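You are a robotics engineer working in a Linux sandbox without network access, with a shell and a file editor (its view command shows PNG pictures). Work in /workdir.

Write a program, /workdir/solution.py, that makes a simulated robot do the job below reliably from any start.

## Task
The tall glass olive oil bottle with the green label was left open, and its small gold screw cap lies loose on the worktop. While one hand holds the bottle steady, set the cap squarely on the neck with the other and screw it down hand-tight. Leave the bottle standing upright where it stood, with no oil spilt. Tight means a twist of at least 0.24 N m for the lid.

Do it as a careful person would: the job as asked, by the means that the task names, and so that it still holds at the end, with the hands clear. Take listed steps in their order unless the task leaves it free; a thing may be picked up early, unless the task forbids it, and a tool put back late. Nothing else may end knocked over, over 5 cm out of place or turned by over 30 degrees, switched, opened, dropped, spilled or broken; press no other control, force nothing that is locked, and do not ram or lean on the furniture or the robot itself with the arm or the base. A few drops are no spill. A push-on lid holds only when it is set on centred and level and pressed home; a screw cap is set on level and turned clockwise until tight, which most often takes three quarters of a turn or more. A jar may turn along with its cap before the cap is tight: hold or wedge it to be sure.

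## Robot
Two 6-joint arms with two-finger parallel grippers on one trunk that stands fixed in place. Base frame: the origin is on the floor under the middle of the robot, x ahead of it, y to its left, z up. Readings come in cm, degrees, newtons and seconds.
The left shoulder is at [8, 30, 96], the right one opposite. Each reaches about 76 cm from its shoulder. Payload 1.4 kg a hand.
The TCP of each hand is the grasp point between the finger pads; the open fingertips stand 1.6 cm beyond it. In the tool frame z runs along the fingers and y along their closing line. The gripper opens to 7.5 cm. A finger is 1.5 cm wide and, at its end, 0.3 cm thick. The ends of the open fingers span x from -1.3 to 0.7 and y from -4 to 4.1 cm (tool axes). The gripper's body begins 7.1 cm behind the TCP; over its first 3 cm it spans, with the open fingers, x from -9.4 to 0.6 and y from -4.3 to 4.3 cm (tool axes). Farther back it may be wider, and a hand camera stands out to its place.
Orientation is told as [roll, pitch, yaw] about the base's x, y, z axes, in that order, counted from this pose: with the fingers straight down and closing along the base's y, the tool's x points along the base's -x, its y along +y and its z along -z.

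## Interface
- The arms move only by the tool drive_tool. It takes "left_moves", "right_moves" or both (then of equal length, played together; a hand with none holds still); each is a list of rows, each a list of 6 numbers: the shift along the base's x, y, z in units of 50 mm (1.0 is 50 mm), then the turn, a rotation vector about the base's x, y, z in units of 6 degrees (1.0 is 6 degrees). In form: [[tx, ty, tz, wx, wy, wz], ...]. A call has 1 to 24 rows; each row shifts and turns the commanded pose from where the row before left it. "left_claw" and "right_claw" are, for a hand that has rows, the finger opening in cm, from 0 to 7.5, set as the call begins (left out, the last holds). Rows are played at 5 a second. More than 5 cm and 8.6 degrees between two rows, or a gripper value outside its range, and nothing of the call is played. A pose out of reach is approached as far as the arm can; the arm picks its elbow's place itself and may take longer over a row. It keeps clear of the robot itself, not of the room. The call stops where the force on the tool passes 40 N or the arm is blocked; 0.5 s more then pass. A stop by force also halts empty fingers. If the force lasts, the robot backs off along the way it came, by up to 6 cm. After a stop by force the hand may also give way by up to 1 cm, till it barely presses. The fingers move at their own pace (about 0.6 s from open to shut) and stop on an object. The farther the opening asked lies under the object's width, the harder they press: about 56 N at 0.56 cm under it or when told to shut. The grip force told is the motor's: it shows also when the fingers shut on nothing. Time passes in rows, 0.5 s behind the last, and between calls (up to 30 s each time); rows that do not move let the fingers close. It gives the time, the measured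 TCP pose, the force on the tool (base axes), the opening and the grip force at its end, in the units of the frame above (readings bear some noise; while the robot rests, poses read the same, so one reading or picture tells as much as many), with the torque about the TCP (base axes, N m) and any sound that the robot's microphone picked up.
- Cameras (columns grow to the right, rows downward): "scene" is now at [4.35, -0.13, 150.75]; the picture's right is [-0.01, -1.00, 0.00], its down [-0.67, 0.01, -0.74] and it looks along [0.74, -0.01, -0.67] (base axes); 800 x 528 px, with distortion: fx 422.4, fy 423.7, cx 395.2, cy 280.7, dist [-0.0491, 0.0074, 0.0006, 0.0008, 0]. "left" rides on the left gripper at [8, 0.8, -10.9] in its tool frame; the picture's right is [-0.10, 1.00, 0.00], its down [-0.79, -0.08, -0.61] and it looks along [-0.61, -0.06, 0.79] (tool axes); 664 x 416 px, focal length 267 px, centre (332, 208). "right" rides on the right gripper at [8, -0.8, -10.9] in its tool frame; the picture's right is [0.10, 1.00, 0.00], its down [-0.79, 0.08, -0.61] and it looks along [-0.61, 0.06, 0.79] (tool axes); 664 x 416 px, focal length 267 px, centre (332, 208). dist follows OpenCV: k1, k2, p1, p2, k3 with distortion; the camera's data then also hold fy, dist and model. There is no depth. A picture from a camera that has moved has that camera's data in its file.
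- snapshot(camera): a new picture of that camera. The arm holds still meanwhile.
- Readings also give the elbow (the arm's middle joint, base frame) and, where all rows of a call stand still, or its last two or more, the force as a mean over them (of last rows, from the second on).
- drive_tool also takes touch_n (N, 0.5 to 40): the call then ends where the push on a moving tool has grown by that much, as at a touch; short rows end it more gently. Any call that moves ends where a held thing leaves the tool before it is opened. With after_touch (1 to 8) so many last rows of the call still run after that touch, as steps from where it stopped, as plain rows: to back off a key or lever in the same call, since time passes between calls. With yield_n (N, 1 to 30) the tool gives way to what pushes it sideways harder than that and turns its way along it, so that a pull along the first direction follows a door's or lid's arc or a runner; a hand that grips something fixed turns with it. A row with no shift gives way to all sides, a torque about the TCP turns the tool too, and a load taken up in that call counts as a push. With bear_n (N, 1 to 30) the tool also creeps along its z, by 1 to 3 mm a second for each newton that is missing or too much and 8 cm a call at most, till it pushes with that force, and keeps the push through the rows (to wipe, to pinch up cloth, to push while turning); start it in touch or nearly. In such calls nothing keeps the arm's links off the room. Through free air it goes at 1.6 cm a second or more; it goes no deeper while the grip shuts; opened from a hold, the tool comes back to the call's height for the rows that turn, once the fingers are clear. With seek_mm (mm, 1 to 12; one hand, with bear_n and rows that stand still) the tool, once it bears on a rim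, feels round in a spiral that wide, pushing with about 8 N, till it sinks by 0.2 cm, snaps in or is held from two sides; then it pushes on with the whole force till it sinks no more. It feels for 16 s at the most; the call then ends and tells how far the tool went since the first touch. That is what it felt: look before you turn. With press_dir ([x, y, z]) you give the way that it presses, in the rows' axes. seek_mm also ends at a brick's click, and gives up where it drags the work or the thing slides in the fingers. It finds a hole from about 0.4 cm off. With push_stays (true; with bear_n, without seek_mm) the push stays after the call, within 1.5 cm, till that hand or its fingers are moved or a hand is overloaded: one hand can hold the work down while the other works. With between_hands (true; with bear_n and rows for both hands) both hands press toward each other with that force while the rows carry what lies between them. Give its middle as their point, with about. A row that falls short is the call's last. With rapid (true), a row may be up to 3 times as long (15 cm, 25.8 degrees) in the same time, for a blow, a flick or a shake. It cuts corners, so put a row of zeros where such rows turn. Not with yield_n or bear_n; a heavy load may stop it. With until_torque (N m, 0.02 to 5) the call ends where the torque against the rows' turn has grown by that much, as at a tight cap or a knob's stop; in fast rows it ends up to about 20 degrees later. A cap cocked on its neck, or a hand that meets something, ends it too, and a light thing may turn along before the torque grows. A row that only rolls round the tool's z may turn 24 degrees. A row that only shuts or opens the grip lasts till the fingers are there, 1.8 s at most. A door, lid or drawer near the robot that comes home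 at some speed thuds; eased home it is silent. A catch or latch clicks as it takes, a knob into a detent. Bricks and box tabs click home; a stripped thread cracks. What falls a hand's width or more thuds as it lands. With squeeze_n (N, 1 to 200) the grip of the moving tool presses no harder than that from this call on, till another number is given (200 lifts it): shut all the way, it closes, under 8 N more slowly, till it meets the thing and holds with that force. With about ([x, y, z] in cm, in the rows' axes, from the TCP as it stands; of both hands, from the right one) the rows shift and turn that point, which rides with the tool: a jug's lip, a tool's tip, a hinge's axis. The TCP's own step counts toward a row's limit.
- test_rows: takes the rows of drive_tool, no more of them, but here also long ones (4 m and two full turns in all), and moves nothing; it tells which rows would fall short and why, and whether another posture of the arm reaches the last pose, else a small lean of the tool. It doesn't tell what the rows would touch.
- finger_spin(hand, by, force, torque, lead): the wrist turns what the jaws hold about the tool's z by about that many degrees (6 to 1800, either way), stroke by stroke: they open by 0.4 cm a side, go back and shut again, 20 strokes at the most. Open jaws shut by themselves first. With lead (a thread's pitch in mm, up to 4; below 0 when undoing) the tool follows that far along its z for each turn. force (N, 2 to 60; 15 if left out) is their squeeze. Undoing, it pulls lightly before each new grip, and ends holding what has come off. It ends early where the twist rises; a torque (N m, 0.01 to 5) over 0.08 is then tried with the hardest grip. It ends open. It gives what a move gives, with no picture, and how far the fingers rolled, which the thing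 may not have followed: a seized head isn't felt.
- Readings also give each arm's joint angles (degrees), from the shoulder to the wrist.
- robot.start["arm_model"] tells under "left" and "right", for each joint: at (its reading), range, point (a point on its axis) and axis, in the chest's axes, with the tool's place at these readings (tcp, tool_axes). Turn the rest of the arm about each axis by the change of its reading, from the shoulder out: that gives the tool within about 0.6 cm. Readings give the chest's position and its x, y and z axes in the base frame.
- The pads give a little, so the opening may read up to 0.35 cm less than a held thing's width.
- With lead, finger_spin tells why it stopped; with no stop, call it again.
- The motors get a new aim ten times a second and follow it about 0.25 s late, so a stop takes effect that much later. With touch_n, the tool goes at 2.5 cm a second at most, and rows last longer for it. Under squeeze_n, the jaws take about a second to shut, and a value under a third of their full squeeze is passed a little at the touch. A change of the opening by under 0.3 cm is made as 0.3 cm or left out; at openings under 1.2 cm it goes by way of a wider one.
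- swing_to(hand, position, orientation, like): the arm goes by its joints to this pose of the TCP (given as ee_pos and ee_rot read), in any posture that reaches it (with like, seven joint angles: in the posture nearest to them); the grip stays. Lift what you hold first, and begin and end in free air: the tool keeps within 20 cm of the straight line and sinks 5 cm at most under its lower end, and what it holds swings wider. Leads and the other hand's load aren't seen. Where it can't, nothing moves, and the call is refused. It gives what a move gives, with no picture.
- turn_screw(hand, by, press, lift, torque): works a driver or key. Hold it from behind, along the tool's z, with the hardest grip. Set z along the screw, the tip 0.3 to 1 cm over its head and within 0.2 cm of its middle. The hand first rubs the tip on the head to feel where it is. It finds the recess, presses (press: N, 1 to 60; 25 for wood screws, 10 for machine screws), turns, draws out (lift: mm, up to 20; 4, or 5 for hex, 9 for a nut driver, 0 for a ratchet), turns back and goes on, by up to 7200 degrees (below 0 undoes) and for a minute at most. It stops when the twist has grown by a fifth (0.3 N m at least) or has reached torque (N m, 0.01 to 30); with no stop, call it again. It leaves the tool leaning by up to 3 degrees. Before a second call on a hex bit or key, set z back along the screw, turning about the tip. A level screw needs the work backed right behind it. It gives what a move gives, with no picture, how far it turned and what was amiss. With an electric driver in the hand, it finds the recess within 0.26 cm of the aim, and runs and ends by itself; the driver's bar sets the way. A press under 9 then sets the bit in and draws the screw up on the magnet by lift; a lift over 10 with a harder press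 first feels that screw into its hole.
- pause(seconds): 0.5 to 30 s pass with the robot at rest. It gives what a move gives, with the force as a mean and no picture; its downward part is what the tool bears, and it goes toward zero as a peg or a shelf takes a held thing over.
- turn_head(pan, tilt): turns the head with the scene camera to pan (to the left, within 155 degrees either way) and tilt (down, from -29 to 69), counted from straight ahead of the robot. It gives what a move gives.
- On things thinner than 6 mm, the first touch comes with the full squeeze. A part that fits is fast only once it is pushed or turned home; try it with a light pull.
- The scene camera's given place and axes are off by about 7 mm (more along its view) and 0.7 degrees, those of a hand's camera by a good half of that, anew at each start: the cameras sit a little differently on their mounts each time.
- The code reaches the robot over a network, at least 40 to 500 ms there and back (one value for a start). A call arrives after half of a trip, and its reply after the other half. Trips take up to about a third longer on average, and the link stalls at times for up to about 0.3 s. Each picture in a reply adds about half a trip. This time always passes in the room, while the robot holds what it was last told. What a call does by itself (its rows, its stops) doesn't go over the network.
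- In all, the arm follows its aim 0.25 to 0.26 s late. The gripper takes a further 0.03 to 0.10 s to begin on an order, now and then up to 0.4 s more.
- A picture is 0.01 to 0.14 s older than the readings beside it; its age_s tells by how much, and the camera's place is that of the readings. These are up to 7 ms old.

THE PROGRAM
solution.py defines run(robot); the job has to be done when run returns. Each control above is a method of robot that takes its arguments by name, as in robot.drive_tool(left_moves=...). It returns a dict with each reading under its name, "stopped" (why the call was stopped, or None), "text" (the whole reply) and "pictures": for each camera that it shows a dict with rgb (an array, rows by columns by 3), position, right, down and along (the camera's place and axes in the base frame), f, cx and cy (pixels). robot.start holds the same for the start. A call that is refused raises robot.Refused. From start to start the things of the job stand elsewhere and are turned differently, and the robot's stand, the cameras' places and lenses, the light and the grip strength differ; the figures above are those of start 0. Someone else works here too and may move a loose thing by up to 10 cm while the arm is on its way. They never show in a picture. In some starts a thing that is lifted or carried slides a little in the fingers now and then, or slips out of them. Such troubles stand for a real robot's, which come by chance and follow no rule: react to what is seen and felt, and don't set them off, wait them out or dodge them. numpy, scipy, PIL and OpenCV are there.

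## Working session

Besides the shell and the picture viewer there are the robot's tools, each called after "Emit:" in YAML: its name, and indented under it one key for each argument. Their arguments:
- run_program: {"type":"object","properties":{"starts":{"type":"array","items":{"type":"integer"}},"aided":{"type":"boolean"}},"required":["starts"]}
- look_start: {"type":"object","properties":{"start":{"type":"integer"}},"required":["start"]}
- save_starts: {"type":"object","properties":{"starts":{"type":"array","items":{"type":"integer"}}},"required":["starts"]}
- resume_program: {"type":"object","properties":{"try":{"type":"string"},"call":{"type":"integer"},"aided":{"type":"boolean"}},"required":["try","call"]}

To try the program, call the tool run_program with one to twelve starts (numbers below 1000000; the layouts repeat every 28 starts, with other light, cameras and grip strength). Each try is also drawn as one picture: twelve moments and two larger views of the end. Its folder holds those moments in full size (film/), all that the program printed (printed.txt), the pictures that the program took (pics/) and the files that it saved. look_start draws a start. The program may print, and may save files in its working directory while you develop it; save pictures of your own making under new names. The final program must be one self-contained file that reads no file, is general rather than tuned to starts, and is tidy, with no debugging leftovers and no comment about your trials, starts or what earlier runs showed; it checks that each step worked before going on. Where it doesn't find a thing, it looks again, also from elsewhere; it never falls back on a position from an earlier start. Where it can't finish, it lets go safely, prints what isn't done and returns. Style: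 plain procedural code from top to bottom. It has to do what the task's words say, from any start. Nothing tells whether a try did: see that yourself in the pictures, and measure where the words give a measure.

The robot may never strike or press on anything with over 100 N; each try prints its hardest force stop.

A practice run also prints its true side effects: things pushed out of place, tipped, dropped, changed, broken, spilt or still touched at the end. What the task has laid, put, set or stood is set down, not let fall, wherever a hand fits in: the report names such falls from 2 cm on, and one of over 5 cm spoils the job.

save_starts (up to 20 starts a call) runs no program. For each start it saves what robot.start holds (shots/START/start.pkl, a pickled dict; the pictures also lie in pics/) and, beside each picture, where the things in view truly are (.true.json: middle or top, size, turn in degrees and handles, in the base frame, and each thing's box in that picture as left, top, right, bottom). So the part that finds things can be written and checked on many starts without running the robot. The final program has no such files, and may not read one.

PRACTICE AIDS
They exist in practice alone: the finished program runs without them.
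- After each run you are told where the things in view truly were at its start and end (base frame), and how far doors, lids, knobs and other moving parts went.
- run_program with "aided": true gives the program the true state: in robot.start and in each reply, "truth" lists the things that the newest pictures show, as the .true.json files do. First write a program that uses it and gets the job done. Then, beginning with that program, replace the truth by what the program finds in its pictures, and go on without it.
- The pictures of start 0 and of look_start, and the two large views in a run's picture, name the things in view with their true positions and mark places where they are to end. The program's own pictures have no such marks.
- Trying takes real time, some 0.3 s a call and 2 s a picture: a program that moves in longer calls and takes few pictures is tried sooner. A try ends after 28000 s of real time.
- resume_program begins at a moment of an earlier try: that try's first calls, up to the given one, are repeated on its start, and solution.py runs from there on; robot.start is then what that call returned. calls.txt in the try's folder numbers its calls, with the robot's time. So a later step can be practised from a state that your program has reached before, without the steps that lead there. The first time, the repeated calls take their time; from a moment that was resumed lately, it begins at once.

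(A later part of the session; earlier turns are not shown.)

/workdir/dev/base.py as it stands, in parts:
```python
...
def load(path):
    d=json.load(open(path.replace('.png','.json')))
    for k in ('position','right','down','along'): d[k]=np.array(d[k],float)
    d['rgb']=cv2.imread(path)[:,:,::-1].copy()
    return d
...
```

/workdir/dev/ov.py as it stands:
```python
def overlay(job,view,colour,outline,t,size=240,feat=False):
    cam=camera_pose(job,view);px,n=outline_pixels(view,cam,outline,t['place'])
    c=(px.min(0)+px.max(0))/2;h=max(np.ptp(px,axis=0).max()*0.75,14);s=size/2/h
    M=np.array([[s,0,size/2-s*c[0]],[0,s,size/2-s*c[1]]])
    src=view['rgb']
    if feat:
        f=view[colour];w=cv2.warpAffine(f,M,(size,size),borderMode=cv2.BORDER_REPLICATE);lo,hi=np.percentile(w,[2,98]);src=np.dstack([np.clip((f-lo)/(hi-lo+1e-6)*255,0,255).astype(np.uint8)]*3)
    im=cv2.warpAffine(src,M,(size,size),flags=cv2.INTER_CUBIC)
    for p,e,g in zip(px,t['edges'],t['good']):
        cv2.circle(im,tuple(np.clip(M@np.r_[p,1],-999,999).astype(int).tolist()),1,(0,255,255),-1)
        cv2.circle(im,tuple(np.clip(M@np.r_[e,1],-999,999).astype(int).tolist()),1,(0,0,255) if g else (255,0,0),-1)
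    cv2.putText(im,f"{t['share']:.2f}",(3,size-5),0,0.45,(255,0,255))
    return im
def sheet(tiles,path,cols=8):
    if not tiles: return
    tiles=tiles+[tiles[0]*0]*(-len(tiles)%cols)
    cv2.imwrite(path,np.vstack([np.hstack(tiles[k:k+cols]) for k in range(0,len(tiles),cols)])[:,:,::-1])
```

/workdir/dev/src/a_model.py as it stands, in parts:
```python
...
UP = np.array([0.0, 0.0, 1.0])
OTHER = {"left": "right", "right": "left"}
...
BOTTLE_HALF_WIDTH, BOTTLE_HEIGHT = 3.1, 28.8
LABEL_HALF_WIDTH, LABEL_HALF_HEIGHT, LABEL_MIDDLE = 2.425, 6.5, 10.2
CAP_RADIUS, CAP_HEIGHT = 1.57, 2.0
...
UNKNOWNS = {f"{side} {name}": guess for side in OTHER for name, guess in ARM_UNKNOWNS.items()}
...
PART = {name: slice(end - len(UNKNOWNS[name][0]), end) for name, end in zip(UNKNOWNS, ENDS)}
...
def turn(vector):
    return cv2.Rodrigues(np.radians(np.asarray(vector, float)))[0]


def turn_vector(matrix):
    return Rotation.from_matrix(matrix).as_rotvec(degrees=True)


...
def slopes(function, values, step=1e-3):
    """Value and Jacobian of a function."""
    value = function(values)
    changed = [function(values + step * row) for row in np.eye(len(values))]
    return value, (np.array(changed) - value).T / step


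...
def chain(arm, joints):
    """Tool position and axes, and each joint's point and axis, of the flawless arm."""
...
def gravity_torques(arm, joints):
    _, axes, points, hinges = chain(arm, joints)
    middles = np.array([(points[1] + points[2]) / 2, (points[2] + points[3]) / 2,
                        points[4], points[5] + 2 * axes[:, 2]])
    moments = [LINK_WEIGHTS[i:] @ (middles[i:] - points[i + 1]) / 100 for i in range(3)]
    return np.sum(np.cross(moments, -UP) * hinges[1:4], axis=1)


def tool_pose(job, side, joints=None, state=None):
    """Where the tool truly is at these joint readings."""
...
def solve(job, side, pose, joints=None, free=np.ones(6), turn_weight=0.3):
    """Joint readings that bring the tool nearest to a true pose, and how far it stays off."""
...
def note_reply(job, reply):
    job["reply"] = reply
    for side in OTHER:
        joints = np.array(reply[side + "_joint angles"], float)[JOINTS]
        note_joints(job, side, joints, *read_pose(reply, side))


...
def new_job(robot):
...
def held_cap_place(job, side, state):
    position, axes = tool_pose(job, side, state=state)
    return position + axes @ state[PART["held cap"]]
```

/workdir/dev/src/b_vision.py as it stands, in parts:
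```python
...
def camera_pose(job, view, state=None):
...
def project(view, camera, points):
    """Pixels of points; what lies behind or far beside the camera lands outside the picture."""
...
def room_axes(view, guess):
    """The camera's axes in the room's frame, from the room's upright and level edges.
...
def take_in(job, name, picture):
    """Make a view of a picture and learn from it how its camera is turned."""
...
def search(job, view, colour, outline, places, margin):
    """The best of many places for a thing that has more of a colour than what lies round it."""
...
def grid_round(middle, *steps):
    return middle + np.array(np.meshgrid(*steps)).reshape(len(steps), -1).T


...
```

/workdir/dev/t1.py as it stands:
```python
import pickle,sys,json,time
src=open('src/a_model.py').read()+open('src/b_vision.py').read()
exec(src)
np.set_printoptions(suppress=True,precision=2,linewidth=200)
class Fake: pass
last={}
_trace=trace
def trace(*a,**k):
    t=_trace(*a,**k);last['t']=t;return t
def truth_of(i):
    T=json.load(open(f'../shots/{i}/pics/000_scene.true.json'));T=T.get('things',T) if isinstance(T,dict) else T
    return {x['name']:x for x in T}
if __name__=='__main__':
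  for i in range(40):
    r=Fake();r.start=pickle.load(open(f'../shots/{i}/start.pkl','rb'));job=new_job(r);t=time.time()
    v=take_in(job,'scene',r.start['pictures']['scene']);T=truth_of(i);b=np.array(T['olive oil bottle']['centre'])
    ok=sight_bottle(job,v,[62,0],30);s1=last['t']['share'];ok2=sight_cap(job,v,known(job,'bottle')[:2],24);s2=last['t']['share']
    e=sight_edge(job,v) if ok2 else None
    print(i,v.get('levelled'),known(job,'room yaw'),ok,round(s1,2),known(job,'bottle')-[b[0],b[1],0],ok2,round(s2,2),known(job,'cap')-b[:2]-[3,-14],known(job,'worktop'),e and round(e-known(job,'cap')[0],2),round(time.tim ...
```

View /tmp/a.png

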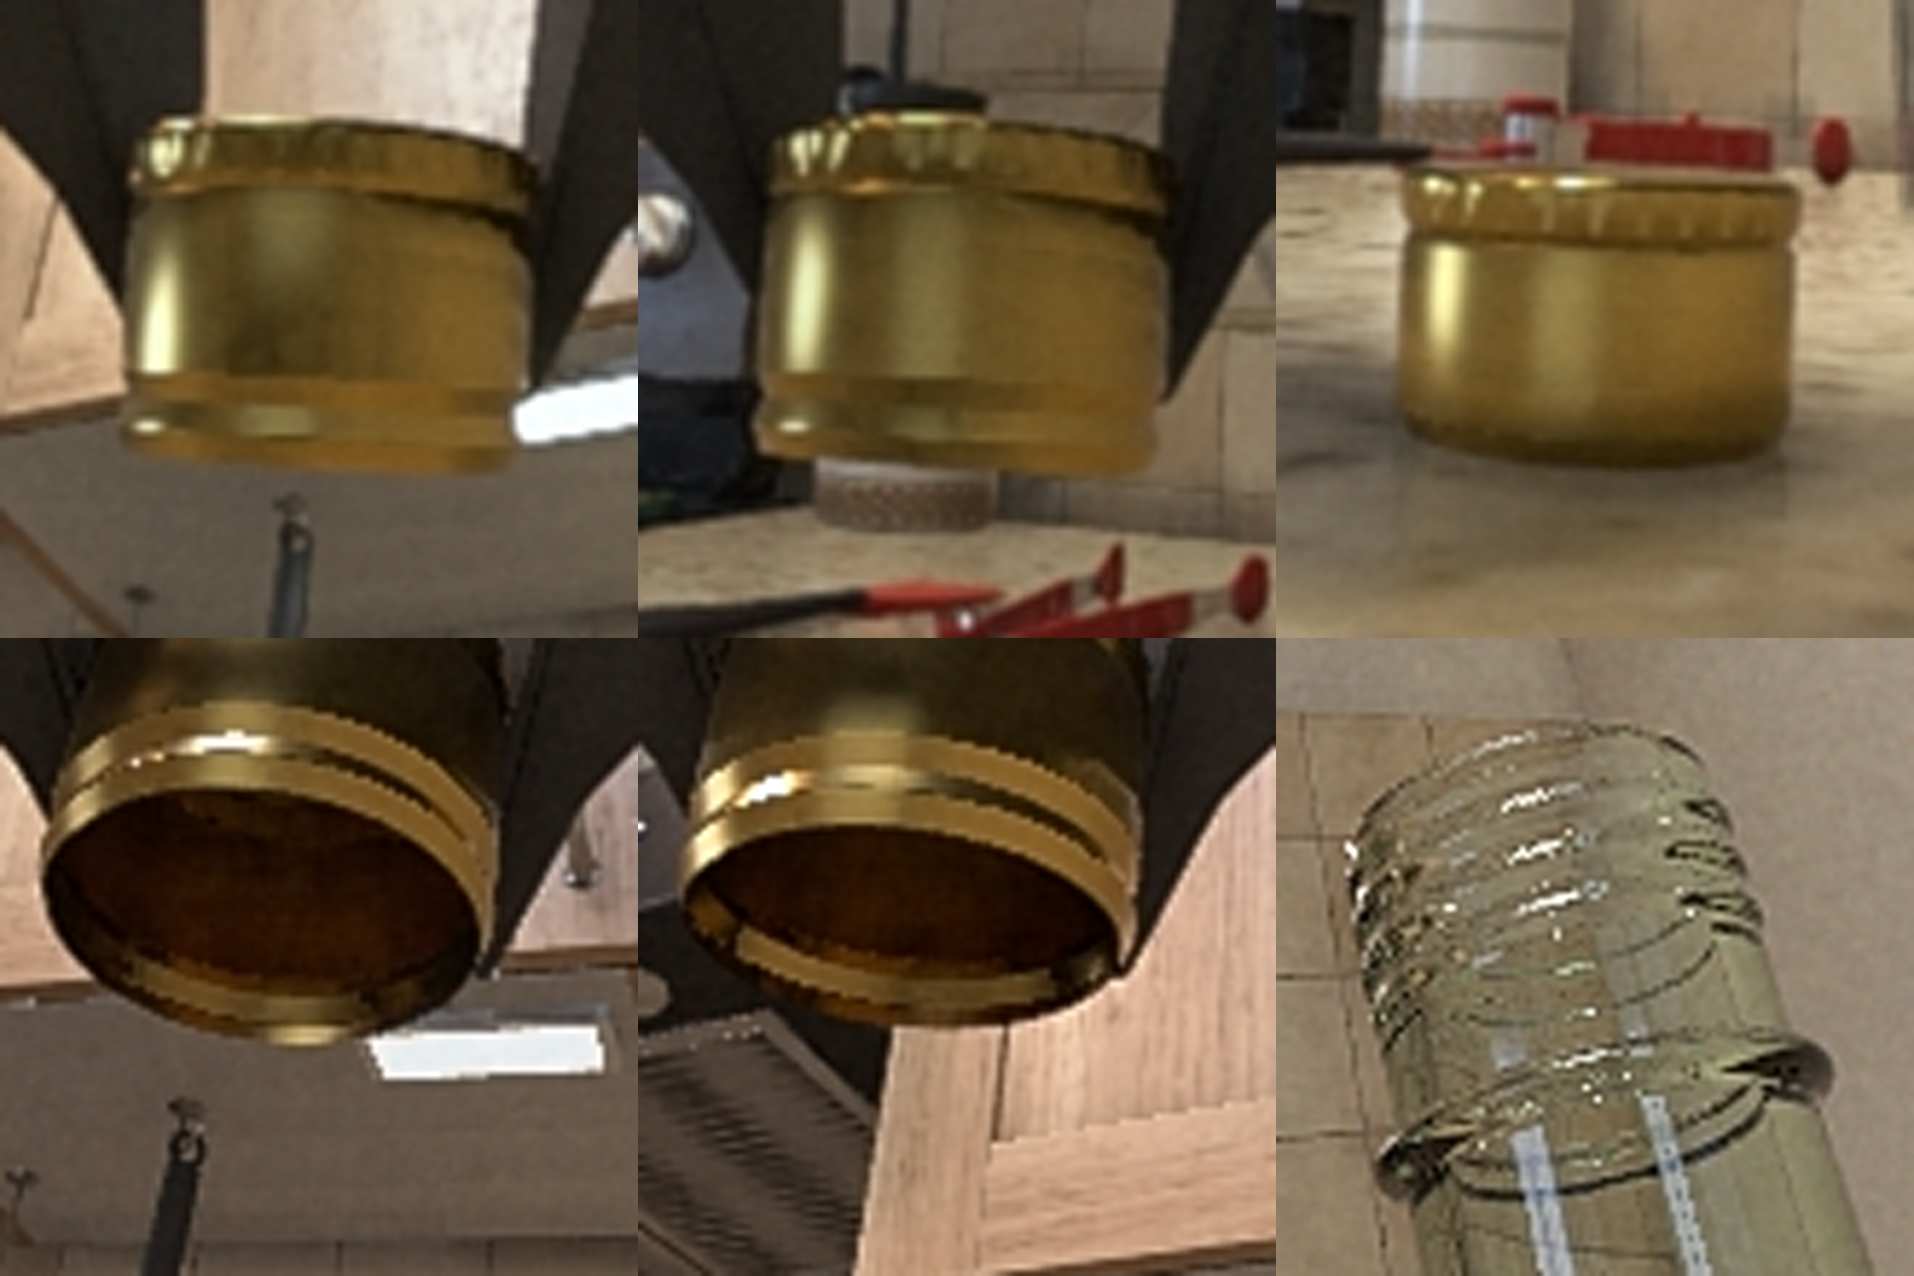

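```bash
cd /workdir/dev; cat > t6.py <<'E'
exec(open('t1.py').read().split("if __name__")[0]);exec(open('ov.py').read())
from scipy.optimize import least_squares
G=globals();G.update(LABEL_HALF_WIDTH=2.55,LABEL_HALF_HEIGHT=6.7,CAP_RADIUS=1.52)
def wide(job,v,colour,outline,place,m,sp):
    for span,step in ((4,0.5),(0.6,0.15)):
        s=np.arange(-span,span+.01,step);place=search(job,v,colour,outline,grid_round(place,s,s,s,*([[0]] if len(place)==4 else [])),m+step/2)
    return _trace(job,v,colour,outline,place,sp,0.1,(5,3,2,2))
D=[]
for st in (11,2,0,17):
    L=pickle.load(open(f'../runs/005_start{st}/log.pkl','rb'));r=Fake();r.start=L[0]['r'];job=new_job(r)
    T=truth_of(st);b=np.array(T['olive oil bottle']['centre'])
    job['covariance'][PART['room yaw'],PART['room yaw']]=1e-6;obs=[]
    for e in L[1:]:
        if e['kind']=='move': note_reply(job,e['r']);tag=e['tag'];continue
        if tag in('near','over','dn','close','lift'): continue
        s=e['cam'];v=take_in(job,s,e['p'])
        seen=room_axes(v,camera_pose(job,v)[1]);pos=camera_pose(job,v)[0];read=e['p']['position']
        v2=dict(v,name='scene',pose=(pos,seen[0]));o=dict(v=v,seen=seen,tag=tag)
        if tag in('up','fw') or tag=='l' and read[2]<105:
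            t=wide(job,v2,'green',label_outline,np.array([b[0],b[1],101.2,0]),0.2,[3,3,3,30])
            if t['share']>0.8: o['B']=t
        if tag in('up','fw'):
            t=wide(job,v2,'gold',cap_outline,np.array([b[0]+3,b[1]-14,92]),0.2,[2,2,2])
            if t['share']>0.85: o['C']=t
        if tag=='p' and st in(11,2) and 'lid' in e['T']: o['lid']=np.array(e['T']['lid']['centre'])
        obs.append(o)
    D.append((job,b,obs))
sd0=np.concatenate([s for _,s in UNKNOWNS.values()]);x00=np.concatenate([g for g,_ in UNKNOWNS.values()])
idx=np.concatenate([np.arange(len(sd0))[PART[k]] for k in UNKNOWNS if (k.startswith(('left','right')) and 'play' not in k) or k=='held cap'])
def res1(k,dims,x,show=False):
    job,b,obs=D[k];G.update(LABEL_HALF_WIDTH=dims[0],LABEL_HALF_HEIGHT=dims[1],BOTTLE_HALF_WIDTH=dims[3],CAP_RADIUS=dims[4],CAP_HEIGHT=dims[5])
    st=x00.copy();st[idx]=x;out=[(x-x00[idx])/sd0[idx]]
    for o in obs:
        cam=camera_pose(job,o['v'],st);e=turn_vector(cam[1]@o['seen'][0].T);out.append(np.linalg.solve(np.linalg.cholesky(o['seen'][1]+np.eye(3)*0.25**2),e));msg=[o['tag'],o['v']['name'][0],e]
        for key,ol,pl in (('B',label_outline,np.r_[b[:2],dims[2],0]),('C',cap_outline,np.r_[b[:2]+[3,-14],dims[6]])):
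            if key in o:
                t=o[key];g=t['good'];n=t['normals'][g];e=np.sum((project(o['v'],cam,ol(pl,cam[0])[0][g])-t['edges'][g])*n,1)
                if 'W'+key not in o: o['W'+key]=np.linalg.inv(np.linalg.cholesky(np.eye(len(e))*.5+1.2**2*n@n.T+0.2**2))
                out.append(o['W'+key]@e);msg+=[key,np.linalg.lstsq(np.c_[n,np.ones(len(n))],e,rcond=None)[0]]
        if 'lid' in o: e=held_cap_place(job,'right',st) if 0 else (lambda p,R:p+R@st[PART['held cap']])(*tool_pose(job,'right',o['v']['joints'],st))-o['lid'];out.append(e/0.15);msg+=['lid',e]
        if show and len(msg)>3: print(*msg)
    if show: print(x)
    return np.concatenate(out)
n=len(idx);d0=np.array([2.55,6.7,101.05,3.1,1.52,1.95,92]);X=np.r_[d0,np.tile(x00[idx],4)]
for it in range(4):
    H=np.zeros((len(X),)*2);g=np.zeros(len(X));H[:7,:7]+=np.diag(1/np.array([.3,.3,.3,.1,.3,.3,.3])**2);g[:7]+=H[:7,:7]@(X[:7]-d0)
    for k in range(4):
        ii=np.r_[0:7,7+k*n:7+(k+1)*n];v,J=slopes(lambda y:res1(k,y[:7],y[7:]),X[ii]);w=1/(1+(v/3)**2);H[np.ix_(ii,ii)]+=(J.T*w)@J;g[ii]+=(J.T*w)@v
    X-=np.linalg.solve(H,g)
for k in range(4): res1(k,X[:7],X[7+k*n:7+(k+1)*n],True)
np.set_printoptions(precision=3);print(X[:7],np.sqrt(np.diag(np.linalg.inv(H)))[:7])
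E
python3 t6.py
```

```text
up l [ 0.01 -0.09 -0.23] C [ 0.14  0.6  -0.04]
up r [-0.09 -0.07  0.5 ] B [-0.9   0.31  0.01]
fw l [-0.14  0.11 -0.07] B [-0.03 -0.12 -0.06] C [ 1.47 -0.3  -0.13]
fw r [-0.06  0.1   0.32] B [ 0.91 -0.24  0.06] C [-0.54 -0.19  0.03]
p r [ 0.07 -0.09  0.29] lid [-0.3   0.09 -0.02]
p r [ 0.27 -0.13 -0.12] lid [-0.14  0.16  0.07]
p r [ 0.04 -0.07 -0.38] lid [-0.    0.17 -0.01]
p r [ 0.11 -0.34 -0.39] lid [-0.09 -0.08  0.02]
p r [ 0.12  0.53 -0.19] lid [-0.01  0.07 -0.09]
p r [ 0.17  0.46 -0.23] lid [ 0.12 -0.09 -0.08]
p r [ 0.02  0.01 -0.14] lid [ 0.03 -0.22 -0.04]
p r [ 0.02 -0.11 -0.24] lid [-0.05 -0.11 -0.03]
p r [ 0.22 -0.    0.32] lid [ 0.09 -0.01  0.05]
p r [ 0.18  0.02 -0.16] lid [ 0.16 -0.12  0.14]
p r [ 0.17 -0.09  0.26] lid [ 0.05 -0.1   0.06]
p r [-0.08  0.15  0.08] lid [ 0.08 -0.02 -0.09]
p r [ 0.1   0.1  -0.13] lid [0.17 0.08 0.1 ]
l l [-0.03  0.17  0.04] B [-2.75  0.14 -0.13]
l l [ 0.01  0.22 -0.18] B [ 0.11 -0.02 -0.09]
[-0.22  0.59 -1.92  1.77 -0.39 -5.08  0.06  0.16  0.32 -0.04 -0.22  0.06 -0.45 -0.03  0.43  0.01 -0.46 -1.16  0.68  0.84  3.14  0.04  0.15  0.36 -0.01 -0.23  0.12 -0.27 -0.18  0.21  1.32  0.09 -0.93]
up l [-0.14 -0.01 -0.27] C [ 0.37  0.71 -0.04]
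up r [-0.2   0.18  0.74] B [-3.61  0.91  0.13] C [-4.04  0.59  0.09]
fw l [-0.1  -0.02 -0.16] B [-0.39 -0.56 -0.03] C [ 1.06 -0.51 -0.07]
fw r [-0.13  0.18  0.51] B [ 3.6   0.08 -0.  ] C [ 1.65 -0.91  0.15]
p r [-0.11  0.08  0.31] lid [-0.03  0.36  0.46]
p r [0.1  0.15 0.13] lid [-0.2   0.26  0.11]
p r [ 0.3   0.02 -0.21] lid [-0.2   0.23  0.17]
p r [ 0.35  0.11 -0.3 ] lid [-0.14 -0.11 -0.08]
p r [ 0.16  0.29 -0.09] lid [ 0.14  0.13 -0.04]
p r [ 0.03  0.5  -0.1 ] lid [ 0.26  0.04 -0.05]
p r [ 0.14  0.23 -0.14] lid [ 0.1  -0.21 -0.11]
p r [ 0.35 -0.04 -0.26] lid [ 0.02 -0.11 -0.07]
p r [ 0.17 -0.11  0.08] lid [ 0.17 -0.26  0.  ]
p r [ 0.2   0.05 -0.38] lid [ 0.29 -0.27  0.19]
p r [ 0.21 -0.13  0.16] lid [ 0.17 -0.33 -0.23]
p r [0.03 0.21 0.15] lid [ 0.1   0.21 -0.03]
p r [ 0.23  0.21 -0.25] lid [ 0.07 -0.15 -0.62]
l l [ 0.07  0.   -0.13] B [-1.67  0.2  -0.07]
l l [-0.04  0.27 -0.12] B [-0.5  -0.75  0.03]
[-0.25  0.85 -1.93  1.43 -0.07 -2.51  0.03  0.17  0.34 -0.05 -0.08  0.14 -0.07 -0.29  0.64  0.16 -3.87  2.69 -4.94 -0.99  2.52  0.05  0.21  0.38  0.06  0.08  0.09 -0.18 -0.16  0.18  0.92  0.59 -1.66]
up r [0.04 0.01 0.45] B [-2.19 -0.68  0.28]
fw l [-0.29 -0.03 -0.55] B [ 1.23  0.53 -0.21] C [ 2.34  0.54 -0.05]
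fw r [-0.22  0.26  0.18] B [ 1.54 -0.66  0.04] C [ 0.03 -0.38  0.12]
l l [-0.01 -0.07  0.17] B [-1.69 -0.1  -0.25]
l l [-0.19  0.17  0.23] B [-0.45 -1.21 -0.1 ]
[-1.    1.02 -2.76  3.63 -2.29  2.31  0.05  0.16  0.34  0.13 -0.6  -0.19 -0.2   0.48  1.05 -0.46 -1.02 -1.12  0.66 -0.74 -0.24  0.06  0.16  0.34 -0.14 -0.63  0.    0.35 -0.03 -0.33  0.    0.    0.  ]
up l [-0.08 -0.26 -0.26] B [-1.6   0.99  0.07] C [ 0.27  1.1  -0.09]
up r [-0.18 -0.24 -0.1 ] B [2.93 0.05 0.16]
fw l [-0.19 -0.07 -0.28] B [ 0.37 -0.01  0.1 ] C [ 1.76 -0.19 -0.01]
fw r [-0.07  0.1   0.02] B [-0.46 -0.37  0.12] C [-1.76 -0.07 -0.11]
l l [-0.1   0.03 -0.03] B [-0.76 -0.06  0.09]
l l [ 0.08  0.23 -0.19] B [ 0.06 -0.88  0.06]
[-0.32  0.95 -2.73  2.92  0.5  -2.32  0.08  0.19  0.38 -0.02 -0.29  0.05  0.67 -0.01 -0.45 -0.42  1.72 -2.9   4.77 -0.77 -1.59  0.06  0.13  0.29  0.02  0.06  0.02  0.12 -0.1   0.14  0.    0.    0.  ]
[  2.545   6.777 101.      3.068   1.526   1.962  92.144] [0.009 0.019 0.111 0.066 0.011 0.019 0.115]
```

```bash
cd /workdir/dev; cat > t7.py <<'E'
exec(open('t1.py').read().split("if __name__")[0])
from scipy.optimize import least_squares
D=[]
for st in (11,2,0,17):
    L=pickle.load(open(f'../runs/005_start{st}/log.pkl','rb'));r=Fake();r.start=L[0]['r'];job=new_job(r)
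    job['covariance'][PART['room yaw'],PART['room yaw']]=1e-6;obs=[];slack={s:np.zeros(6) for s in OTHER};prev={s:job[s]['joints'] for s in OTHER}
    for e in L[1:]:
        if e['kind']=='move':
            note_reply(job,e['r']);tag=e['tag']
            for s in OTHER: slack[s]=np.clip(slack[s]+(job[s]['joints']-prev[s])/0.3,-1,1);prev[s]=job[s]['joints']
            continue
        if tag in('near','over','dn','close','lift'): continue
        s=e['cam'];v=take_in(job,s,e['p']);seen=room_axes(v,camera_pose(job,v)[1]);o=dict(s=s,q=v['joints'],seen=seen,tag=tag,slack=slack[s].copy())
        if tag=='p' and st in(11,2) and 'lid' in e['T']: o['lid']=np.array(e['T']['lid']['centre']);o['T']=e['T']['lid']
        obs.append(o)
    D.append((job,obs))
pickle.dump([({k:v for k,v in j.items() if k in OTHER},o) for j,o in D],open('/tmp/D.pkl','wb'))
for job,obs in D:
  for s in OTHER:
    arm=job[s];O=[o for o in obs if o['s']==s]
    for name,bl,base,g5 in (('plain',0,0,0),('backlash',1,0,0),('bl+base',1,1,0)):
        def f(x,show=False):
            out=[x[:6]/[.6,1.5,1.5,2.5,2,3],(x[6:9]-[.04,.2,.3])/.3,x[9:12]/.4,x[12:15]/2,x[15:21]/.3,x[21:24]/1,x[24:27]/1];E=[];P=[]
            for o in O:
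                q=o['q']+x[:6]+bl*x[15:21]*o['slack'];q[1:4]+=x[6:9]*gravity_torques(arm,o['q']);p,R=chain(arm,q)[:2]
                p=p+base*x[21:24]
                e=turn_vector(R@turn(x[9:12])@arm['camera axes']@o['seen'][0].T);E.append(e);out.append(np.linalg.solve(np.linalg.cholesky(o['seen'][1]+np.eye(3)*0.1**2),e))
                if 'lid' in o: e=p+R@x[12:15]-o['lid'];P.append(e);out.append(e/0.06)
            return (np.std(E,0),np.std(P,0) if P else '') if show else np.concatenate(out)
        r=least_squares(f,np.zeros(27),loss='soft_l1');x=r.x;print(s[0],len(O),name,*f(x,True),'off',x[:6],'sag',x[6:9],*(['bl',x[15:21]] if bl else []),*(['base',x[21:24]] if base else []))
print([ (o['T']['centre'],o['T']['tilt']) for o in D[0][1] if 'T' in o])
print([ (o['T']['centre'],o['T']['tilt']) for o in D[1][1] if 'T' in o])
E
python3 t7.py
```

```text
l 10 plain [0.07 0.16 0.15]  off [-0.19  0.11  0.11  0.3  -0.41 -5.05] sag [0.09 0.13 0.23]
l 10 backlash [0.05 0.16 0.11]  off [-0.11  0.1   0.1   0.27 -0.37 -5.05] sag [0.09 0.12 0.25] bl [-0.14 -0.03 -0.03 -0.03 -0.05  0.02]
l 10 bl+base [0.05 0.16 0.11]  off [-0.11  0.1   0.1   0.27 -0.37 -5.05] sag [0.09 0.12 0.25] bl [-0.14 -0.03 -0.03 -0.03 -0.05  0.02] base [0. 0. 0.]
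r 15 plain [0.1  0.21 0.29] [0.12 0.12 0.06] off [ 0.09 -0.65 -0.44  0.78  0.8   3.19] sag [0.05 0.04 0.46]
r 15 backlash [0.09 0.2  0.27] [0.12 0.07 0.05] off [ 0.12 -0.28 -0.2   0.68  0.87  3.2 ] sag [ 0.04 -0.06  0.52] bl [-0.12 -0.06  0.01  0.03 -0.08 -0.  ]
r 15 bl+base [0.08 0.2  0.25] [0.08 0.08 0.05] off [-0.17 -1.02  0.03  0.94  0.79  3.17] sag [ 0.07 -0.05  0.48] bl [-0.13 -0.06  0.01  0.02 -0.05  0.01] base [ 0.13  0.43 -0.39]
l 10 plain [0.08 0.11 0.16]  off [-0.28  0.06  0.06  0.16 -0.07 -2.62] sag [0.02 0.19 0.31]
l 10 backlash [0.06 0.1  0.09]  off [-0.23 -0.01 -0.01 -0.04 -0.07 -2.64] sag [0.02 0.25 0.3 ] bl [-0.14 -0.02 -0.01 -0.01 -0.02 -0.04]
l 10 bl+base [0.06 0.1  0.09]  off [-0.23 -0.01 -0.01 -0.04 -0.07 -2.64] sag [0.02 0.25 0.3 ] bl [-0.14 -0.02 -0.01 -0.01 -0.02 -0.04] base [0. 0. 0.]
r 15 plain [0.16 0.2  0.34] [0.11 0.26 0.15] off [ 0.28 -4.84  4.51 -4.64 -1.11  2.45] sag [ 0.15 -0.12  0.44]
r 15 backlash [0.17 0.21 0.32] [0.1  0.24 0.16] off [ 0.35 -4.37  4.43 -4.94 -0.98  2.5 ] sag [ 0.13 -0.15  0.5 ] bl [-0.12 -0.02  0.05  0.11  0.01 -0.1 ]
r 15 bl+base [0.09 0.17 0.26] [0.05 0.1  0.03] off [-0.3   0.47 -0.98 -5.22 -1.27  2.4 ] sag [-0.    0.04  1.04] bl [-0.16 -0.    0.01  0.02 -0.04  0.01] base [-2.4  -0.31 -0.07]
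l 10 plain [0.11 0.18 0.33]  off [-0.71  0.33  0.33  0.95 -2.33  2.52] sag [0.04 0.25 0.3 ]
l 10 backlash [0.1  0.15 0.26]  off [-0.66  0.33  0.33  0.97 -2.31  2.51] sag [0.05 0.26 0.23] bl [-0.21  0.    0.08 -0.01 -0.14 -0.01]
l 10 bl+base [0.1  0.15 0.26]  off [-0.66  0.33  0.33  0.97 -2.31  2.51] sag [0.05 0.26 0.23] bl [-0.21  0.    0.08 -0.01 -0.14 -0.01] base [0. 0. 0.]
r 15 plain [0.13 0.19 0.25]  off [-0.53 -0.21 -0.21 -0.58 -0.62 -0.25] sag [0.07 0.05 0.4 ]
r 15 backlash [0.12 0.17 0.21]  off [-0.48 -0.31 -0.31 -0.89 -0.65 -0.25] sag [0.09 0.08 0.46] bl [-0.15 -0.15 -0.09  0.01  0.04  0.01]
r 15 bl+base [0.12 0.17 0.21]  off [-0.48 -0.31 -0.31 -0.89 -0.65 -0.25] sag [0.09 0.08 0.46] bl [-0.15 -0.15 -0.09  0.01  0.04  0.01] base [0. 0. 0.]
l 10 plain [0.08 0.14 0.2 ]  off [-0.31  0.25  0.25  0.71  0.47 -2.26] sag [0.04 0.28 0.19]
l 10 backlash [0.07 0.13 0.09]  off [-0.17  0.22  0.22  0.62  0.53 -2.26] sag [0.05 0.27 0.26] bl [-0.21 -0.03  0.02  0.06 -0.07  0.01]
l 10 bl+base [0.07 0.13 0.09]  off [-0.17  0.22  0.22  0.62  0.53 -2.26] sag [0.05 0.27 0.26] bl [-0.21 -0.03  0.02  0.06 -0.07  0.01] base [0. 0. 0.]
r 15 plain [0.09 0.1  0.24]  off [-0.39  0.78  0.78  3.01 -0.76 -1.49] sag [0.04 0.04 0.19]
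r 15 backlash [0.1  0.09 0.21]  off [-0.34  0.79  0.79  3.12 -0.71 -1.49] sag [0.04 0.01 0.16] bl [-0.08 -0.04  0.02  0.02  0.03 -0.02]
r 15 bl+base [0.1  0.09 0.21]  off [-0.34  0.79  0.79  3.12 -0.71 -1.49] sag [0.04 0.01 0.16] bl [-0.08 -0.04  0.02  0.02  0.03 -0.02] base [0. 0. 0.]
[([61.0, -9.6, 102.5], 1), ([59.1, -9.6, 101.9], 18), ([59.2, -9.4, 103.3], 35), ([59.1, -9.3, 110.1], 30), ([58.9, -9.1, 110.8], 30), ([58.7, -8.9, 121.2], 31), ([59.1, -8.7, 120.1], 29), ([58.9, -9.3, 120.8], 30), ([48.9, -9.4, 120.1], 10), ([48.3, -8.8, 120.8], 27), ([48.7, -10.0, 120.5], 22), ([48.0, -19.1, 112.4], 8), ([51.6, -9.6, 125.0], 41)]
[([54.8, -4.2, 104.5], 0), ([52.4, -4.6, 104.2], 20), ([52.1, -4.6, 105.1], 36), ([52.1, -4.7, 112.1], 30), ([51.9, -4.0, 112.5], 30), ([52.1, -3.7, 122.3], 30), ([52.1, -3.8, 122.4], 31), ([51.8, -4.8, 122.5], 30), ([42.3, -4.0, 122.3], 10), ([41.9, -3.7, 122.8], 25), ([42.4, -4.5, 122.8], 25), ([42.5, -13.9, 113.5], 9), ([44.6, -4.6, 126.9], 41)]
```

```bash
cd /workdir/dev; cat > t8.py <<'E'
exec(open('t1.py').read().split("if __name__")[0])
from scipy.optimize import least_squares
D=pickle.load(open('/tmp/D.pkl','rb'))
def fullgrav(arm,q):
    _,axes,P,Hg=chain(arm,q);C=np.array([(P[1]+P[2])/2,(P[2]+P[3])/2,P[4],P[5]+2*axes[:,2]])
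    return np.array([np.cross(8.8*(C[3]-P[j])/100,-UP)@Hg[j] for j in (4,5)])
for job,obs in D[:2]:
  for s in ('right',):
    arm=job[s];O=[o for o in obs if o['s']==s]
    for name,camsd,jsd,g5,ecc in (('tight',.4,1,0,0),('tool',5,1,0,0),('wide',.4,4,0,0),('wide+g5',.4,4,1,0),('wide+scale',.4,4,1,1)):
        def f(x,show=False):
            out=[x[:6]/[.6,1.5*jsd,1.5*jsd,2.5*jsd,2,3],(x[6:9]-[.04,.2,.3])/.3,x[9:12]/camsd,x[12:15]/2,x[15:21]/.3,x[21:23]/1,x[23:29]/.02];E=[];P=[]
            for o in O:
                q=o['q']+x[:6]+x[15:21]*o['slack']+ecc*x[23:29]*(o['q']-[15,40,70,0,90,0]);q[1:4]+=x[6:9]*gravity_torques(arm,o['q']);q[4:]+=g5*x[21:23]*fullgrav(arm,o['q']);p,R=chain(arm,q)[:2]
                e=turn_vector(R@turn(x[9:12])@arm['camera axes']@o['seen'][0].T);E.append(e);out.append(np.linalg.solve(np.linalg.cholesky(o['seen'][1]+np.eye(3)*0.1**2),e))
                if 'lid' in o: e=p+R@x[12:15]-o['lid'];P.append(e);out.append(e/0.06)
                if show==2: print(o['tag'],o['q'].round(0),E[-1],np.sqrt(np.diag(o['seen'][1])),P[-1] if P else '',p-chain(arm,o['q'])[0])
            return (np.std(E,0),np.std(P,0) if P else '') if show else np.concatenate(out)
        r=least_squares(f,np.zeros(29),loss='soft_l1');x=r.x;print(name,round(r.cost,1),*f(x,True),'off',x[:6],'sag',x[6:9],'cam',x[9:12],'cap',x[12:15],*(['g5',x[21:23]] if g5 else []),*(['scale%',100*x[23:29]] if ecc else []))
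    f(x,2)
E
python3 t8.py
```

```text
tight 37.8 [0.09 0.2  0.27] [0.12 0.07 0.05] off [ 0.12 -0.28 -0.2   0.68  0.87  3.2 ] sag [ 0.04 -0.06  0.52] cam [-0.03 -0.33  0.04] cap [ 1.29  0.02 -1.01]
tool 37.2 [0.1  0.2  0.27] [0.12 0.07 0.05] off [ 0.12 -0.27 -0.21  0.72  0.88  0.85] sag [ 0.04 -0.06  0.52] cam [-0.04 -0.37  2.39] cap [ 1.27  0.26 -1.01]
wide 37.8 [0.1  0.2  0.27] [0.12 0.07 0.05] off [ 0.12 -0.28 -0.25  0.7   0.87  3.2 ] sag [ 0.04 -0.05  0.51] cam [-0.04 -0.33  0.04] cap [ 1.29  0.02 -1.01]
wide+g5 37.8 [0.1  0.2  0.27] [0.12 0.07 0.05] off [ 0.12 -0.28 -0.25  0.7   0.87  3.2 ] sag [ 0.04 -0.05  0.51] cam [-0.04 -0.33  0.04] cap [ 1.29  0.02 -1.01] g5 [-0.03 -0.  ]
wide+scale 30.2 [0.1  0.19 0.25] [0.09 0.05 0.06] off [-0.01 -1.47  0.55  0.78  0.89  3.19] sag [ 0.12 -0.12  0.47] cam [-0.02 -0.39  0.04] cap [ 1.25  0.01 -0.85] g5 [0.03 0.  ] scale% [ 2.63 -0.82  0.09  0.04  0.31 -0.25]
up [ 4. -0. 90. 71. 91.  3.] [-0.14  0.04  0.02] [0.14 0.17 0.16]  [-0.47 -0.29  0.17]
fw [19. 13. 84. 34. 90. -0.] [-0.12  0.06  0.19] [0.3  0.14 0.31]  [-0.41 -0.24  0.  ]
p [20. 33. 67. 20. 90. -0.] [-0.   -0.05  0.19] [0.15 0.12 0.42] [-0.21 -0.05 -0.05] [-0.3  -0.19 -0.26]
p [ 21.  21. 102. -22.  90.  -0.] [ 0.2  -0.05 -0.22] [0.15 0.11 0.4 ] [-0.07  0.03  0.03] [-0.16 -0.12 -0.31]
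p [ 21.  23. 113. -51.  90.  -0.] [-0.01  0.01 -0.48] [0.16 0.14 0.35] [ 0.02  0.03 -0.01] [-0.04 -0.07 -0.24]
p [ 12.  20.  94. -24.  56.   0.] [ 0.16 -0.23 -0.27] [0.11 0.11 0.25] [-0.05 -0.    0.01] [-0.16  0.07 -0.26]
p [ 30.  20.  94. -24. 124.   0.] [-0.04  0.57 -0.12] [0.15 0.26 0.24] [-0.04  0.12 -0.09] [-0.18  0.1  -0.25]
p [ 30.  20.  70.  -1. 124.   0.] [ 0.06  0.42 -0.16] [0.11 0.2  0.23] [ 0.04 -0.07  0.01] [-0.27  0.05 -0.15]
p [22. 17. 76. -2. 90. -0.] [-0.02  0.03  0.12] [0.1  0.11 0.23] [-0.03  0.01 -0.02] [-0.29  0.23 -0.28]
p [12. 21. 69.  0. 56. -0.] [ 0.09 -0.1  -0.12] [0.09 0.13 0.24] [-0.06 -0.04  0.06] [-0.26  0.05 -0.15]
p [25.  9. 67. 35. 90. -0.] [0.14 0.1  0.39] [0.09 0.12 0.23] [ 0.09 -0.04 -0.01] [-0.43 -0.14 -0.19]
p [23.  8. 68. 35. 87. 24.] [0.03 0.08 0.1 ] [0.11 0.18 0.26] [0.05 0.03 0.06] [-0.47  0.09 -0.09]
p [ 28.   8.  69.  34.  93. -24.] [0.14 0.03 0.44] [0.09 0.18 0.2 ] [ 0.01 -0.04  0.04] [-0.5  -0.14 -0.25]
p [15.  9. 74. 46. 91. -0.] [-0.13  0.12  0.19] [0.15 0.21 0.35] [ 0.02 -0.03 -0.06] [-0.54 -0.04  0.02]
p [ 24.  -1.  95. -15.  90.   0.] [ 0.1   0.09 -0.17] [0.1  0.11 0.22] [0.2  0.02 0.16] [-0.17 -0.06 -0.17]
tight 89.8 [0.17 0.21 0.32] [0.1  0.24 0.16] off [ 0.35 -4.37  4.43 -4.94 -0.98  2.5 ] sag [ 0.13 -0.15  0.5 ] cam [0.1  0.29 0.03] cap [ 1.12  0.41 -1.73]
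tool 89.3 [0.17 0.21 0.32] [0.11 0.24 0.16] off [ 0.35 -4.38  4.45 -4.98 -1.06  0.73] sag [ 0.13 -0.15  0.5 ] cam [0.18 0.32 1.8 ] cap [ 1.11  0.56 -1.73]
wide 84.8 [0.17 0.21 0.32] [0.11 0.24 0.15] off [ 0.35 -4.56  4.91 -5.03 -0.99  2.5 ] sag [ 0.14 -0.21  0.52] cam [0.12 0.3  0.03] cap [ 1.11  0.41 -1.71]
wide+g5 84.8 [0.17 0.21 0.32] [0.11 0.24 0.15] off [ 0.35 -4.56  4.91 -5.03 -0.99  2.5 ] sag [ 0.14 -0.21  0.52] cam [0.12 0.3  0.03] cap [ 1.11  0.41 -1.71] g5 [-0. -0.]
wide+scale 56.2 [0.22 0.24 0.26] [0.05 0.15 0.09] off [-0.21 -2.42  4.4  -4.91 -0.72  2.52] sag [-0.06 -0.    0.34] cam [0.03 0.29 0.03] cap [ 1.01  0.33 -1.43] g5 [ 0.03 -0.  ] scale% [ 5.7   3.89 -0.19  0.09  1.69  0.39]
up [ 4. -0. 90. 71. 91.  3.] [-0.43  0.28 -0.4 ] [0.26 0.31 0.26]  [-0.06 -0.18  0.28]
fw [25.  7. 91. 32. 90.  0.] [-0.18  0.03  0.14] [0.15 0.15 0.23]  [-0.7   0.2   1.25]
p [27. 27. 77. 16. 90. -0.] [-0.43  0.49  0.15] [0.12 0.13 0.35] [0.12 0.14 0.09] [-0.77  0.29  1.38]
p [ 28.  16. 109. -24.  90.   0.] [-0.16  0.13  0.1 ] [0.11 0.11 0.36] [-0.02  0.09  0.06] [-1.4  -0.    1.75]
p [ 28.  19. 120. -54.  90.  -0.] [ 0.05  0.17 -0.29] [0.12 0.12 0.23] [-0.03  0.08  0.06] [-1.82 -0.22  1.93]
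p [ 18.  16. 101. -27.  56.   0.] [ 0.06 -0.06  0.02] [0.09 0.13 0.21] [-0.01 -0.02 -0.03] [-1.97  0.04  1.63]
p [ 38.  15. 101. -25. 125.   0.] [ 0.03  0.42 -0.17] [0.13 0.22 0.23] [-0.    0.11 -0.  ] [-1.57 -0.01  1.65]
p [ 38.  15.  78.  -3. 124.   0.] [-0.1   0.64 -0.18] [0.11 0.18 0.21] [ 0.09  0.   -0.01] [-1.52  0.04  1.65]
p [28. 11. 83. -4. 90. -0.] [0.1  0.16 0.17] [0.1  0.12 0.21] [-0.01  0.01  0.01] [-1.89  0.28  1.78]
p [18. 15. 78. -3. 56. -0.] [ 0.16 -0.11  0.06] [0.1  0.11 0.21] [ 0.08 -0.04  0.02] [-1.94  0.06  1.64]
p [34.  4. 72. 34. 90. -0.] [ 0.16 -0.05  0.35] [0.08 0.14 0.26] [ 0.05 -0.28 -0.01] [-1.37  0.18  1.52]
p [31.  3. 73. 34. 88. 23.] [ 0.03 -0.05  0.26] [0.11 0.13 0.35] [-0.02 -0.05  0.04] [-1.54  0.4   1.56]
p [ 37.   3.  73.  34.  93. -24.] [ 0.17 -0.17  0.49] [0.07 0.18 0.15] [ 0.05 -0.26 -0.15] [-1.42  0.21  1.41]
p [23.  2. 82. 45. 91. -0.] [-0.34  0.11  0.33] [0.18 0.15 0.28] [-0.01  0.02 -0.12] [-0.84  0.42  1.1 ]
p [ 32.  -4.  99. -14.  90.   0.] [ 0.34 -0.22 -0.31] [0.1  0.11 0.22] [-0.03 -0.33 -0.23] [-2.18 -0.47  1.72]
```

```bash
cd /workdir/dev; cat > t9.py <<'E'
exec(open('t1.py').read().split("if __name__")[0])
from scipy.optimize import least_squares
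D=pickle.load(open('/tmp/D.pkl','rb'))
for job,obs in D[:2]:
    arm=job['right'];O=[o for o in obs if o['s']=='right' and 'lid' in o]
    for o in O:
        p,R=chain(arm,o['q'])[:2];Rt=o['seen'][0]@arm['camera axes'].T;o['Rt']=Rt
        print(o['q'].round(0),'lid-read',o['lid']-p,'tool',Rt.T@(o['lid']-p),'rot err tool',turn_vector(R.T@Rt),'world',turn_vector(Rt@R.T))
    for sd in (0.5,5):
      def f(x,show=False):
        P=np.array([chain(arm,o['q']+x[:6]+x[9]*o['slack']*[1,0,0,0,0,0])[0]+o['Rt']@x[6:9]-o['lid'] for o in O])
        return P if show else np.r_[P.ravel()/0.06,x[:6]/sd,x[6:9]/2,x[9]/.3]
      r=least_squares(f,np.zeros(10));print(sd,r.cost,r.x,f(r.x,1).std(0))
    print(f(r.x,1))
E
python3 t9.py
```

```text
[20. 33. 67. 20. 90. -0.] lid-read [-1.42 -0.54 -0.82] tool [ 1.49 -0.11 -0.87] rot err tool [1.12 0.83 3.35] world [ 1.88  1.58 -2.68]
[ 21.  21. 102. -22.  90.  -0.] lid-read [-1.15 -0.46 -1.37] tool [ 1.59 -0.11 -0.92] rot err tool [0.78 0.89 3.01] world [ 2.3   1.83 -1.35]
[ 21.  23. 113. -51.  90.  -0.] lid-read [-0.81 -0.28 -1.54] tool [ 1.47 -0.06 -0.98] rot err tool [0.48 0.66 3.26] world [ 2.83  1.8  -0.17]
[ 12.  20.  94. -24.  56.   0.] lid-read [-0.8  -0.48 -1.5 ] tool [ 1.53  0.12 -0.87] rot err tool [0.48 0.83 3.91] world [ 2.11  3.39 -0.49]
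[ 30.  20.  94. -24. 124.   0.] lid-read [-0.99  0.12 -1.4 ] tool [ 1.39 -0.02 -1.01] rot err tool [ 0.64 -0.04  2.67] world [ 2.66 -0.21 -0.63]
[ 30.  20.  70.  -1. 124.   0.] lid-read [-1.15  0.27 -1.41] tool [ 1.4   0.1  -1.19] rot err tool [0.6  0.02 2.62] world [ 2.62 -0.14 -0.56]
[22. 17. 76. -2. 90. -0.] lid-read [-1.12 -0.02 -1.48] tool [ 1.52  0.3  -1.03] rot err tool [0.71 0.68 3.21] world [ 2.75  1.79 -0.74]
[12. 21. 69.  0. 56. -0.] lid-read [-0.87 -0.47 -1.44] tool [ 1.47  0.2  -0.93] rot err tool [0.61 0.59 3.81] world [ 2.21  3.16 -0.62]
[25.  9. 67. 35. 90. -0.] lid-read [-1.69 -0.56 -1.02] tool [ 1.6   0.11 -1.28] rot err tool [1.22 0.62 3.17] world [ 2.02  1.65 -2.27]
[23.  8. 68. 35. 87. 24.] lid-read [-1.86  0.09 -0.86] tool [ 1.64  0.12 -1.23] rot err tool [1.02 0.21 3.06] world [ 2.05  1.66 -1.86]
[ 28.   8.  69.  34.  93. -24.] lid-read [-1.43 -1.03 -1.06] tool [ 1.63  0.28 -1.22] rot err tool [0.67 1.05 3.19] world [ 2.07  1.74 -2.11]
[15.  9. 74. 46. 91. -0.] lid-read [-2.   -0.27 -0.33] tool [ 1.53  0.11 -1.35] rot err tool [0.89 0.31 3.31] world [ 1.9   0.76 -2.77]
[ 24.  -1.  95. -15.  90.   0.] lid-read [-0.99 -0.24 -1.7 ] tool [ 1.5   0.07 -1.29] rot err tool [0.7  0.49 3.14] world [ 2.74  1.75 -0.1 ]
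0.5 54.167153439426976 [ 0.14  0.09 -0.47  1.27  0.33 -0.01  1.29  0.09 -1.04 -0.11] [0.13 0.07 0.07]
5 48.52794018271371 [ 0.16  0.23 -0.7   1.8   0.57 -1.24  1.15  0.24 -1.05 -0.12] [0.13 0.07 0.07]
[[-0.3   0.02  0.12]
 [-0.11  0.08  0.11]
 [ 0.02  0.09 -0.11]
 [-0.08  0.04  0.06]
 [-0.04  0.05 -0.07]
 [ 0.07 -0.13 -0.07]
 [-0.05 -0.07 -0.02]
 [-0.07  0.   -0.01]
 [ 0.13 -0.07  0.03]
 [ 0.1  -0.08  0.03]
 [ 0.08 -0.06  0.09]
 [ 0.05  0.08 -0.08]
 [ 0.25  0.03  0.04]]
[27. 27. 77. 16. 90. -0.] lid-read [-2.6  -0.33  1.05] tool [ 0.2   0.93 -2.65] rot err tool [-0.9  -3.7   2.69] world [ 4.17 -2.01 -0.57]
[ 28.  16. 109. -24.  90.   0.] lid-read [-2.91 -0.5   0.88] tool [-0.48  0.97 -2.89] rot err tool [-1.02 -3.74  2.43] world [ 4.02 -2.11  0.54]
[ 28.  19. 120. -54.  90.  -0.] lid-read [-3.07 -0.57  0.66] tool [-1.07  1.03 -2.82] rot err tool [-1.42 -3.68  2.38] world [ 3.69 -2.22  1.63]
[ 18.  16. 101. -27.  56.   0.] lid-read [-3.03 -0.85  0.57] tool [-0.68  1.96 -2.43] rot err tool [-1.47 -2.78  0.19] world [ 2.32 -1.54  1.47]
[ 38.  15. 101. -25. 125.   0.] lid-read [-2.97  0.2   0.59] tool [-0.72  0.48 -2.91] rot err tool [-1.28 -3.29  4.56] world [ 4.73 -3.04  1.27]
[ 38.  15.  78.  -3. 124.   0.] lid-read [-3.01  0.35  0.6 ] tool [-0.73  0.64 -2.93] rot err tool [-1.3  -3.5   4.67] world [ 4.85 -3.25  1.29]
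[28. 11. 83. -4. 90. -0.] lid-read [-3.24 -0.07  0.67] tool [-0.8   1.54 -2.82] rot err tool [-1.32 -3.77  2.4 ] world [ 3.87 -2.22  1.33]
[18. 15. 78. -3. 56. -0.] lid-read [-3.09 -0.81  0.53] tool [-0.64  2.02 -2.44] rot err tool [-1.42 -2.69  0.31] world [ 2.32 -1.39  1.43]
[34.  4. 72. 34. 90. -0.] lid-read [-2.99 -0.18  0.99] tool [-0.12  1.56 -2.73] rot err tool [-1.05 -3.64  2.48] world [ 4.26 -1.53  0.12]
[31.  3. 73. 34. 88. 23.] lid-read [-3.24  0.16  1.2 ] tool [ 0.54  1.95 -2.81] rot err tool [-2.85 -2.81  2.06] world [ 4.09 -1.78  0.62]
[ 37.   3.  73.  34.  93. -24.] lid-read [-2.79 -0.56  0.93] tool [-0.56  1.   -2.76] rot err tool [ 0.58 -3.7   2.66] world [ 4.38 -1.4   0.04]
[23.  2. 82. 45. 91. -0.] lid-read [-2.58  0.07  1.22] tool [ 0.4   1.04 -2.63] rot err tool [-0.96 -4.08  2.54] world [ 3.92 -2.82 -0.83]
[ 32.  -4.  99. -14.  90.   0.] lid-read [-3.32 -0.42  0.62] tool [-1.26  1.5  -2.78] rot err tool [-1.51 -3.82  2.4 ] world [ 3.79 -2.18  1.87]
0.5 291.05456190831103 [ 0.53 -2.7   2.72 -2.19 -1.56  0.03  0.42  0.35 -1.84 -0.16] [0.1  0.23 0.27]
5 232.92797648736823 [ 0.45 -3.11  3.35 -3.44 -2.54  2.96  0.75 -0.1  -1.75 -0.12] [0.11 0.21 0.26]
[[-0.05  0.31  0.65]
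 [-0.13  0.24  0.15]
 [-0.11  0.21  0.04]
 [-0.08  0.06  0.  ]
 [ 0.09  0.13  0.  ]
 [ 0.17  0.01 -0.01]
 [ 0.01 -0.06 -0.05]
 [ 0.02  0.03  0.02]
 [ 0.17 -0.34 -0.02]
 [ 0.09 -0.28 -0.1 ]
 [ 0.21 -0.24 -0.02]
 [-0.01  0.27 -0.  ]
 [ 0.18 -0.18 -0.66]]
```

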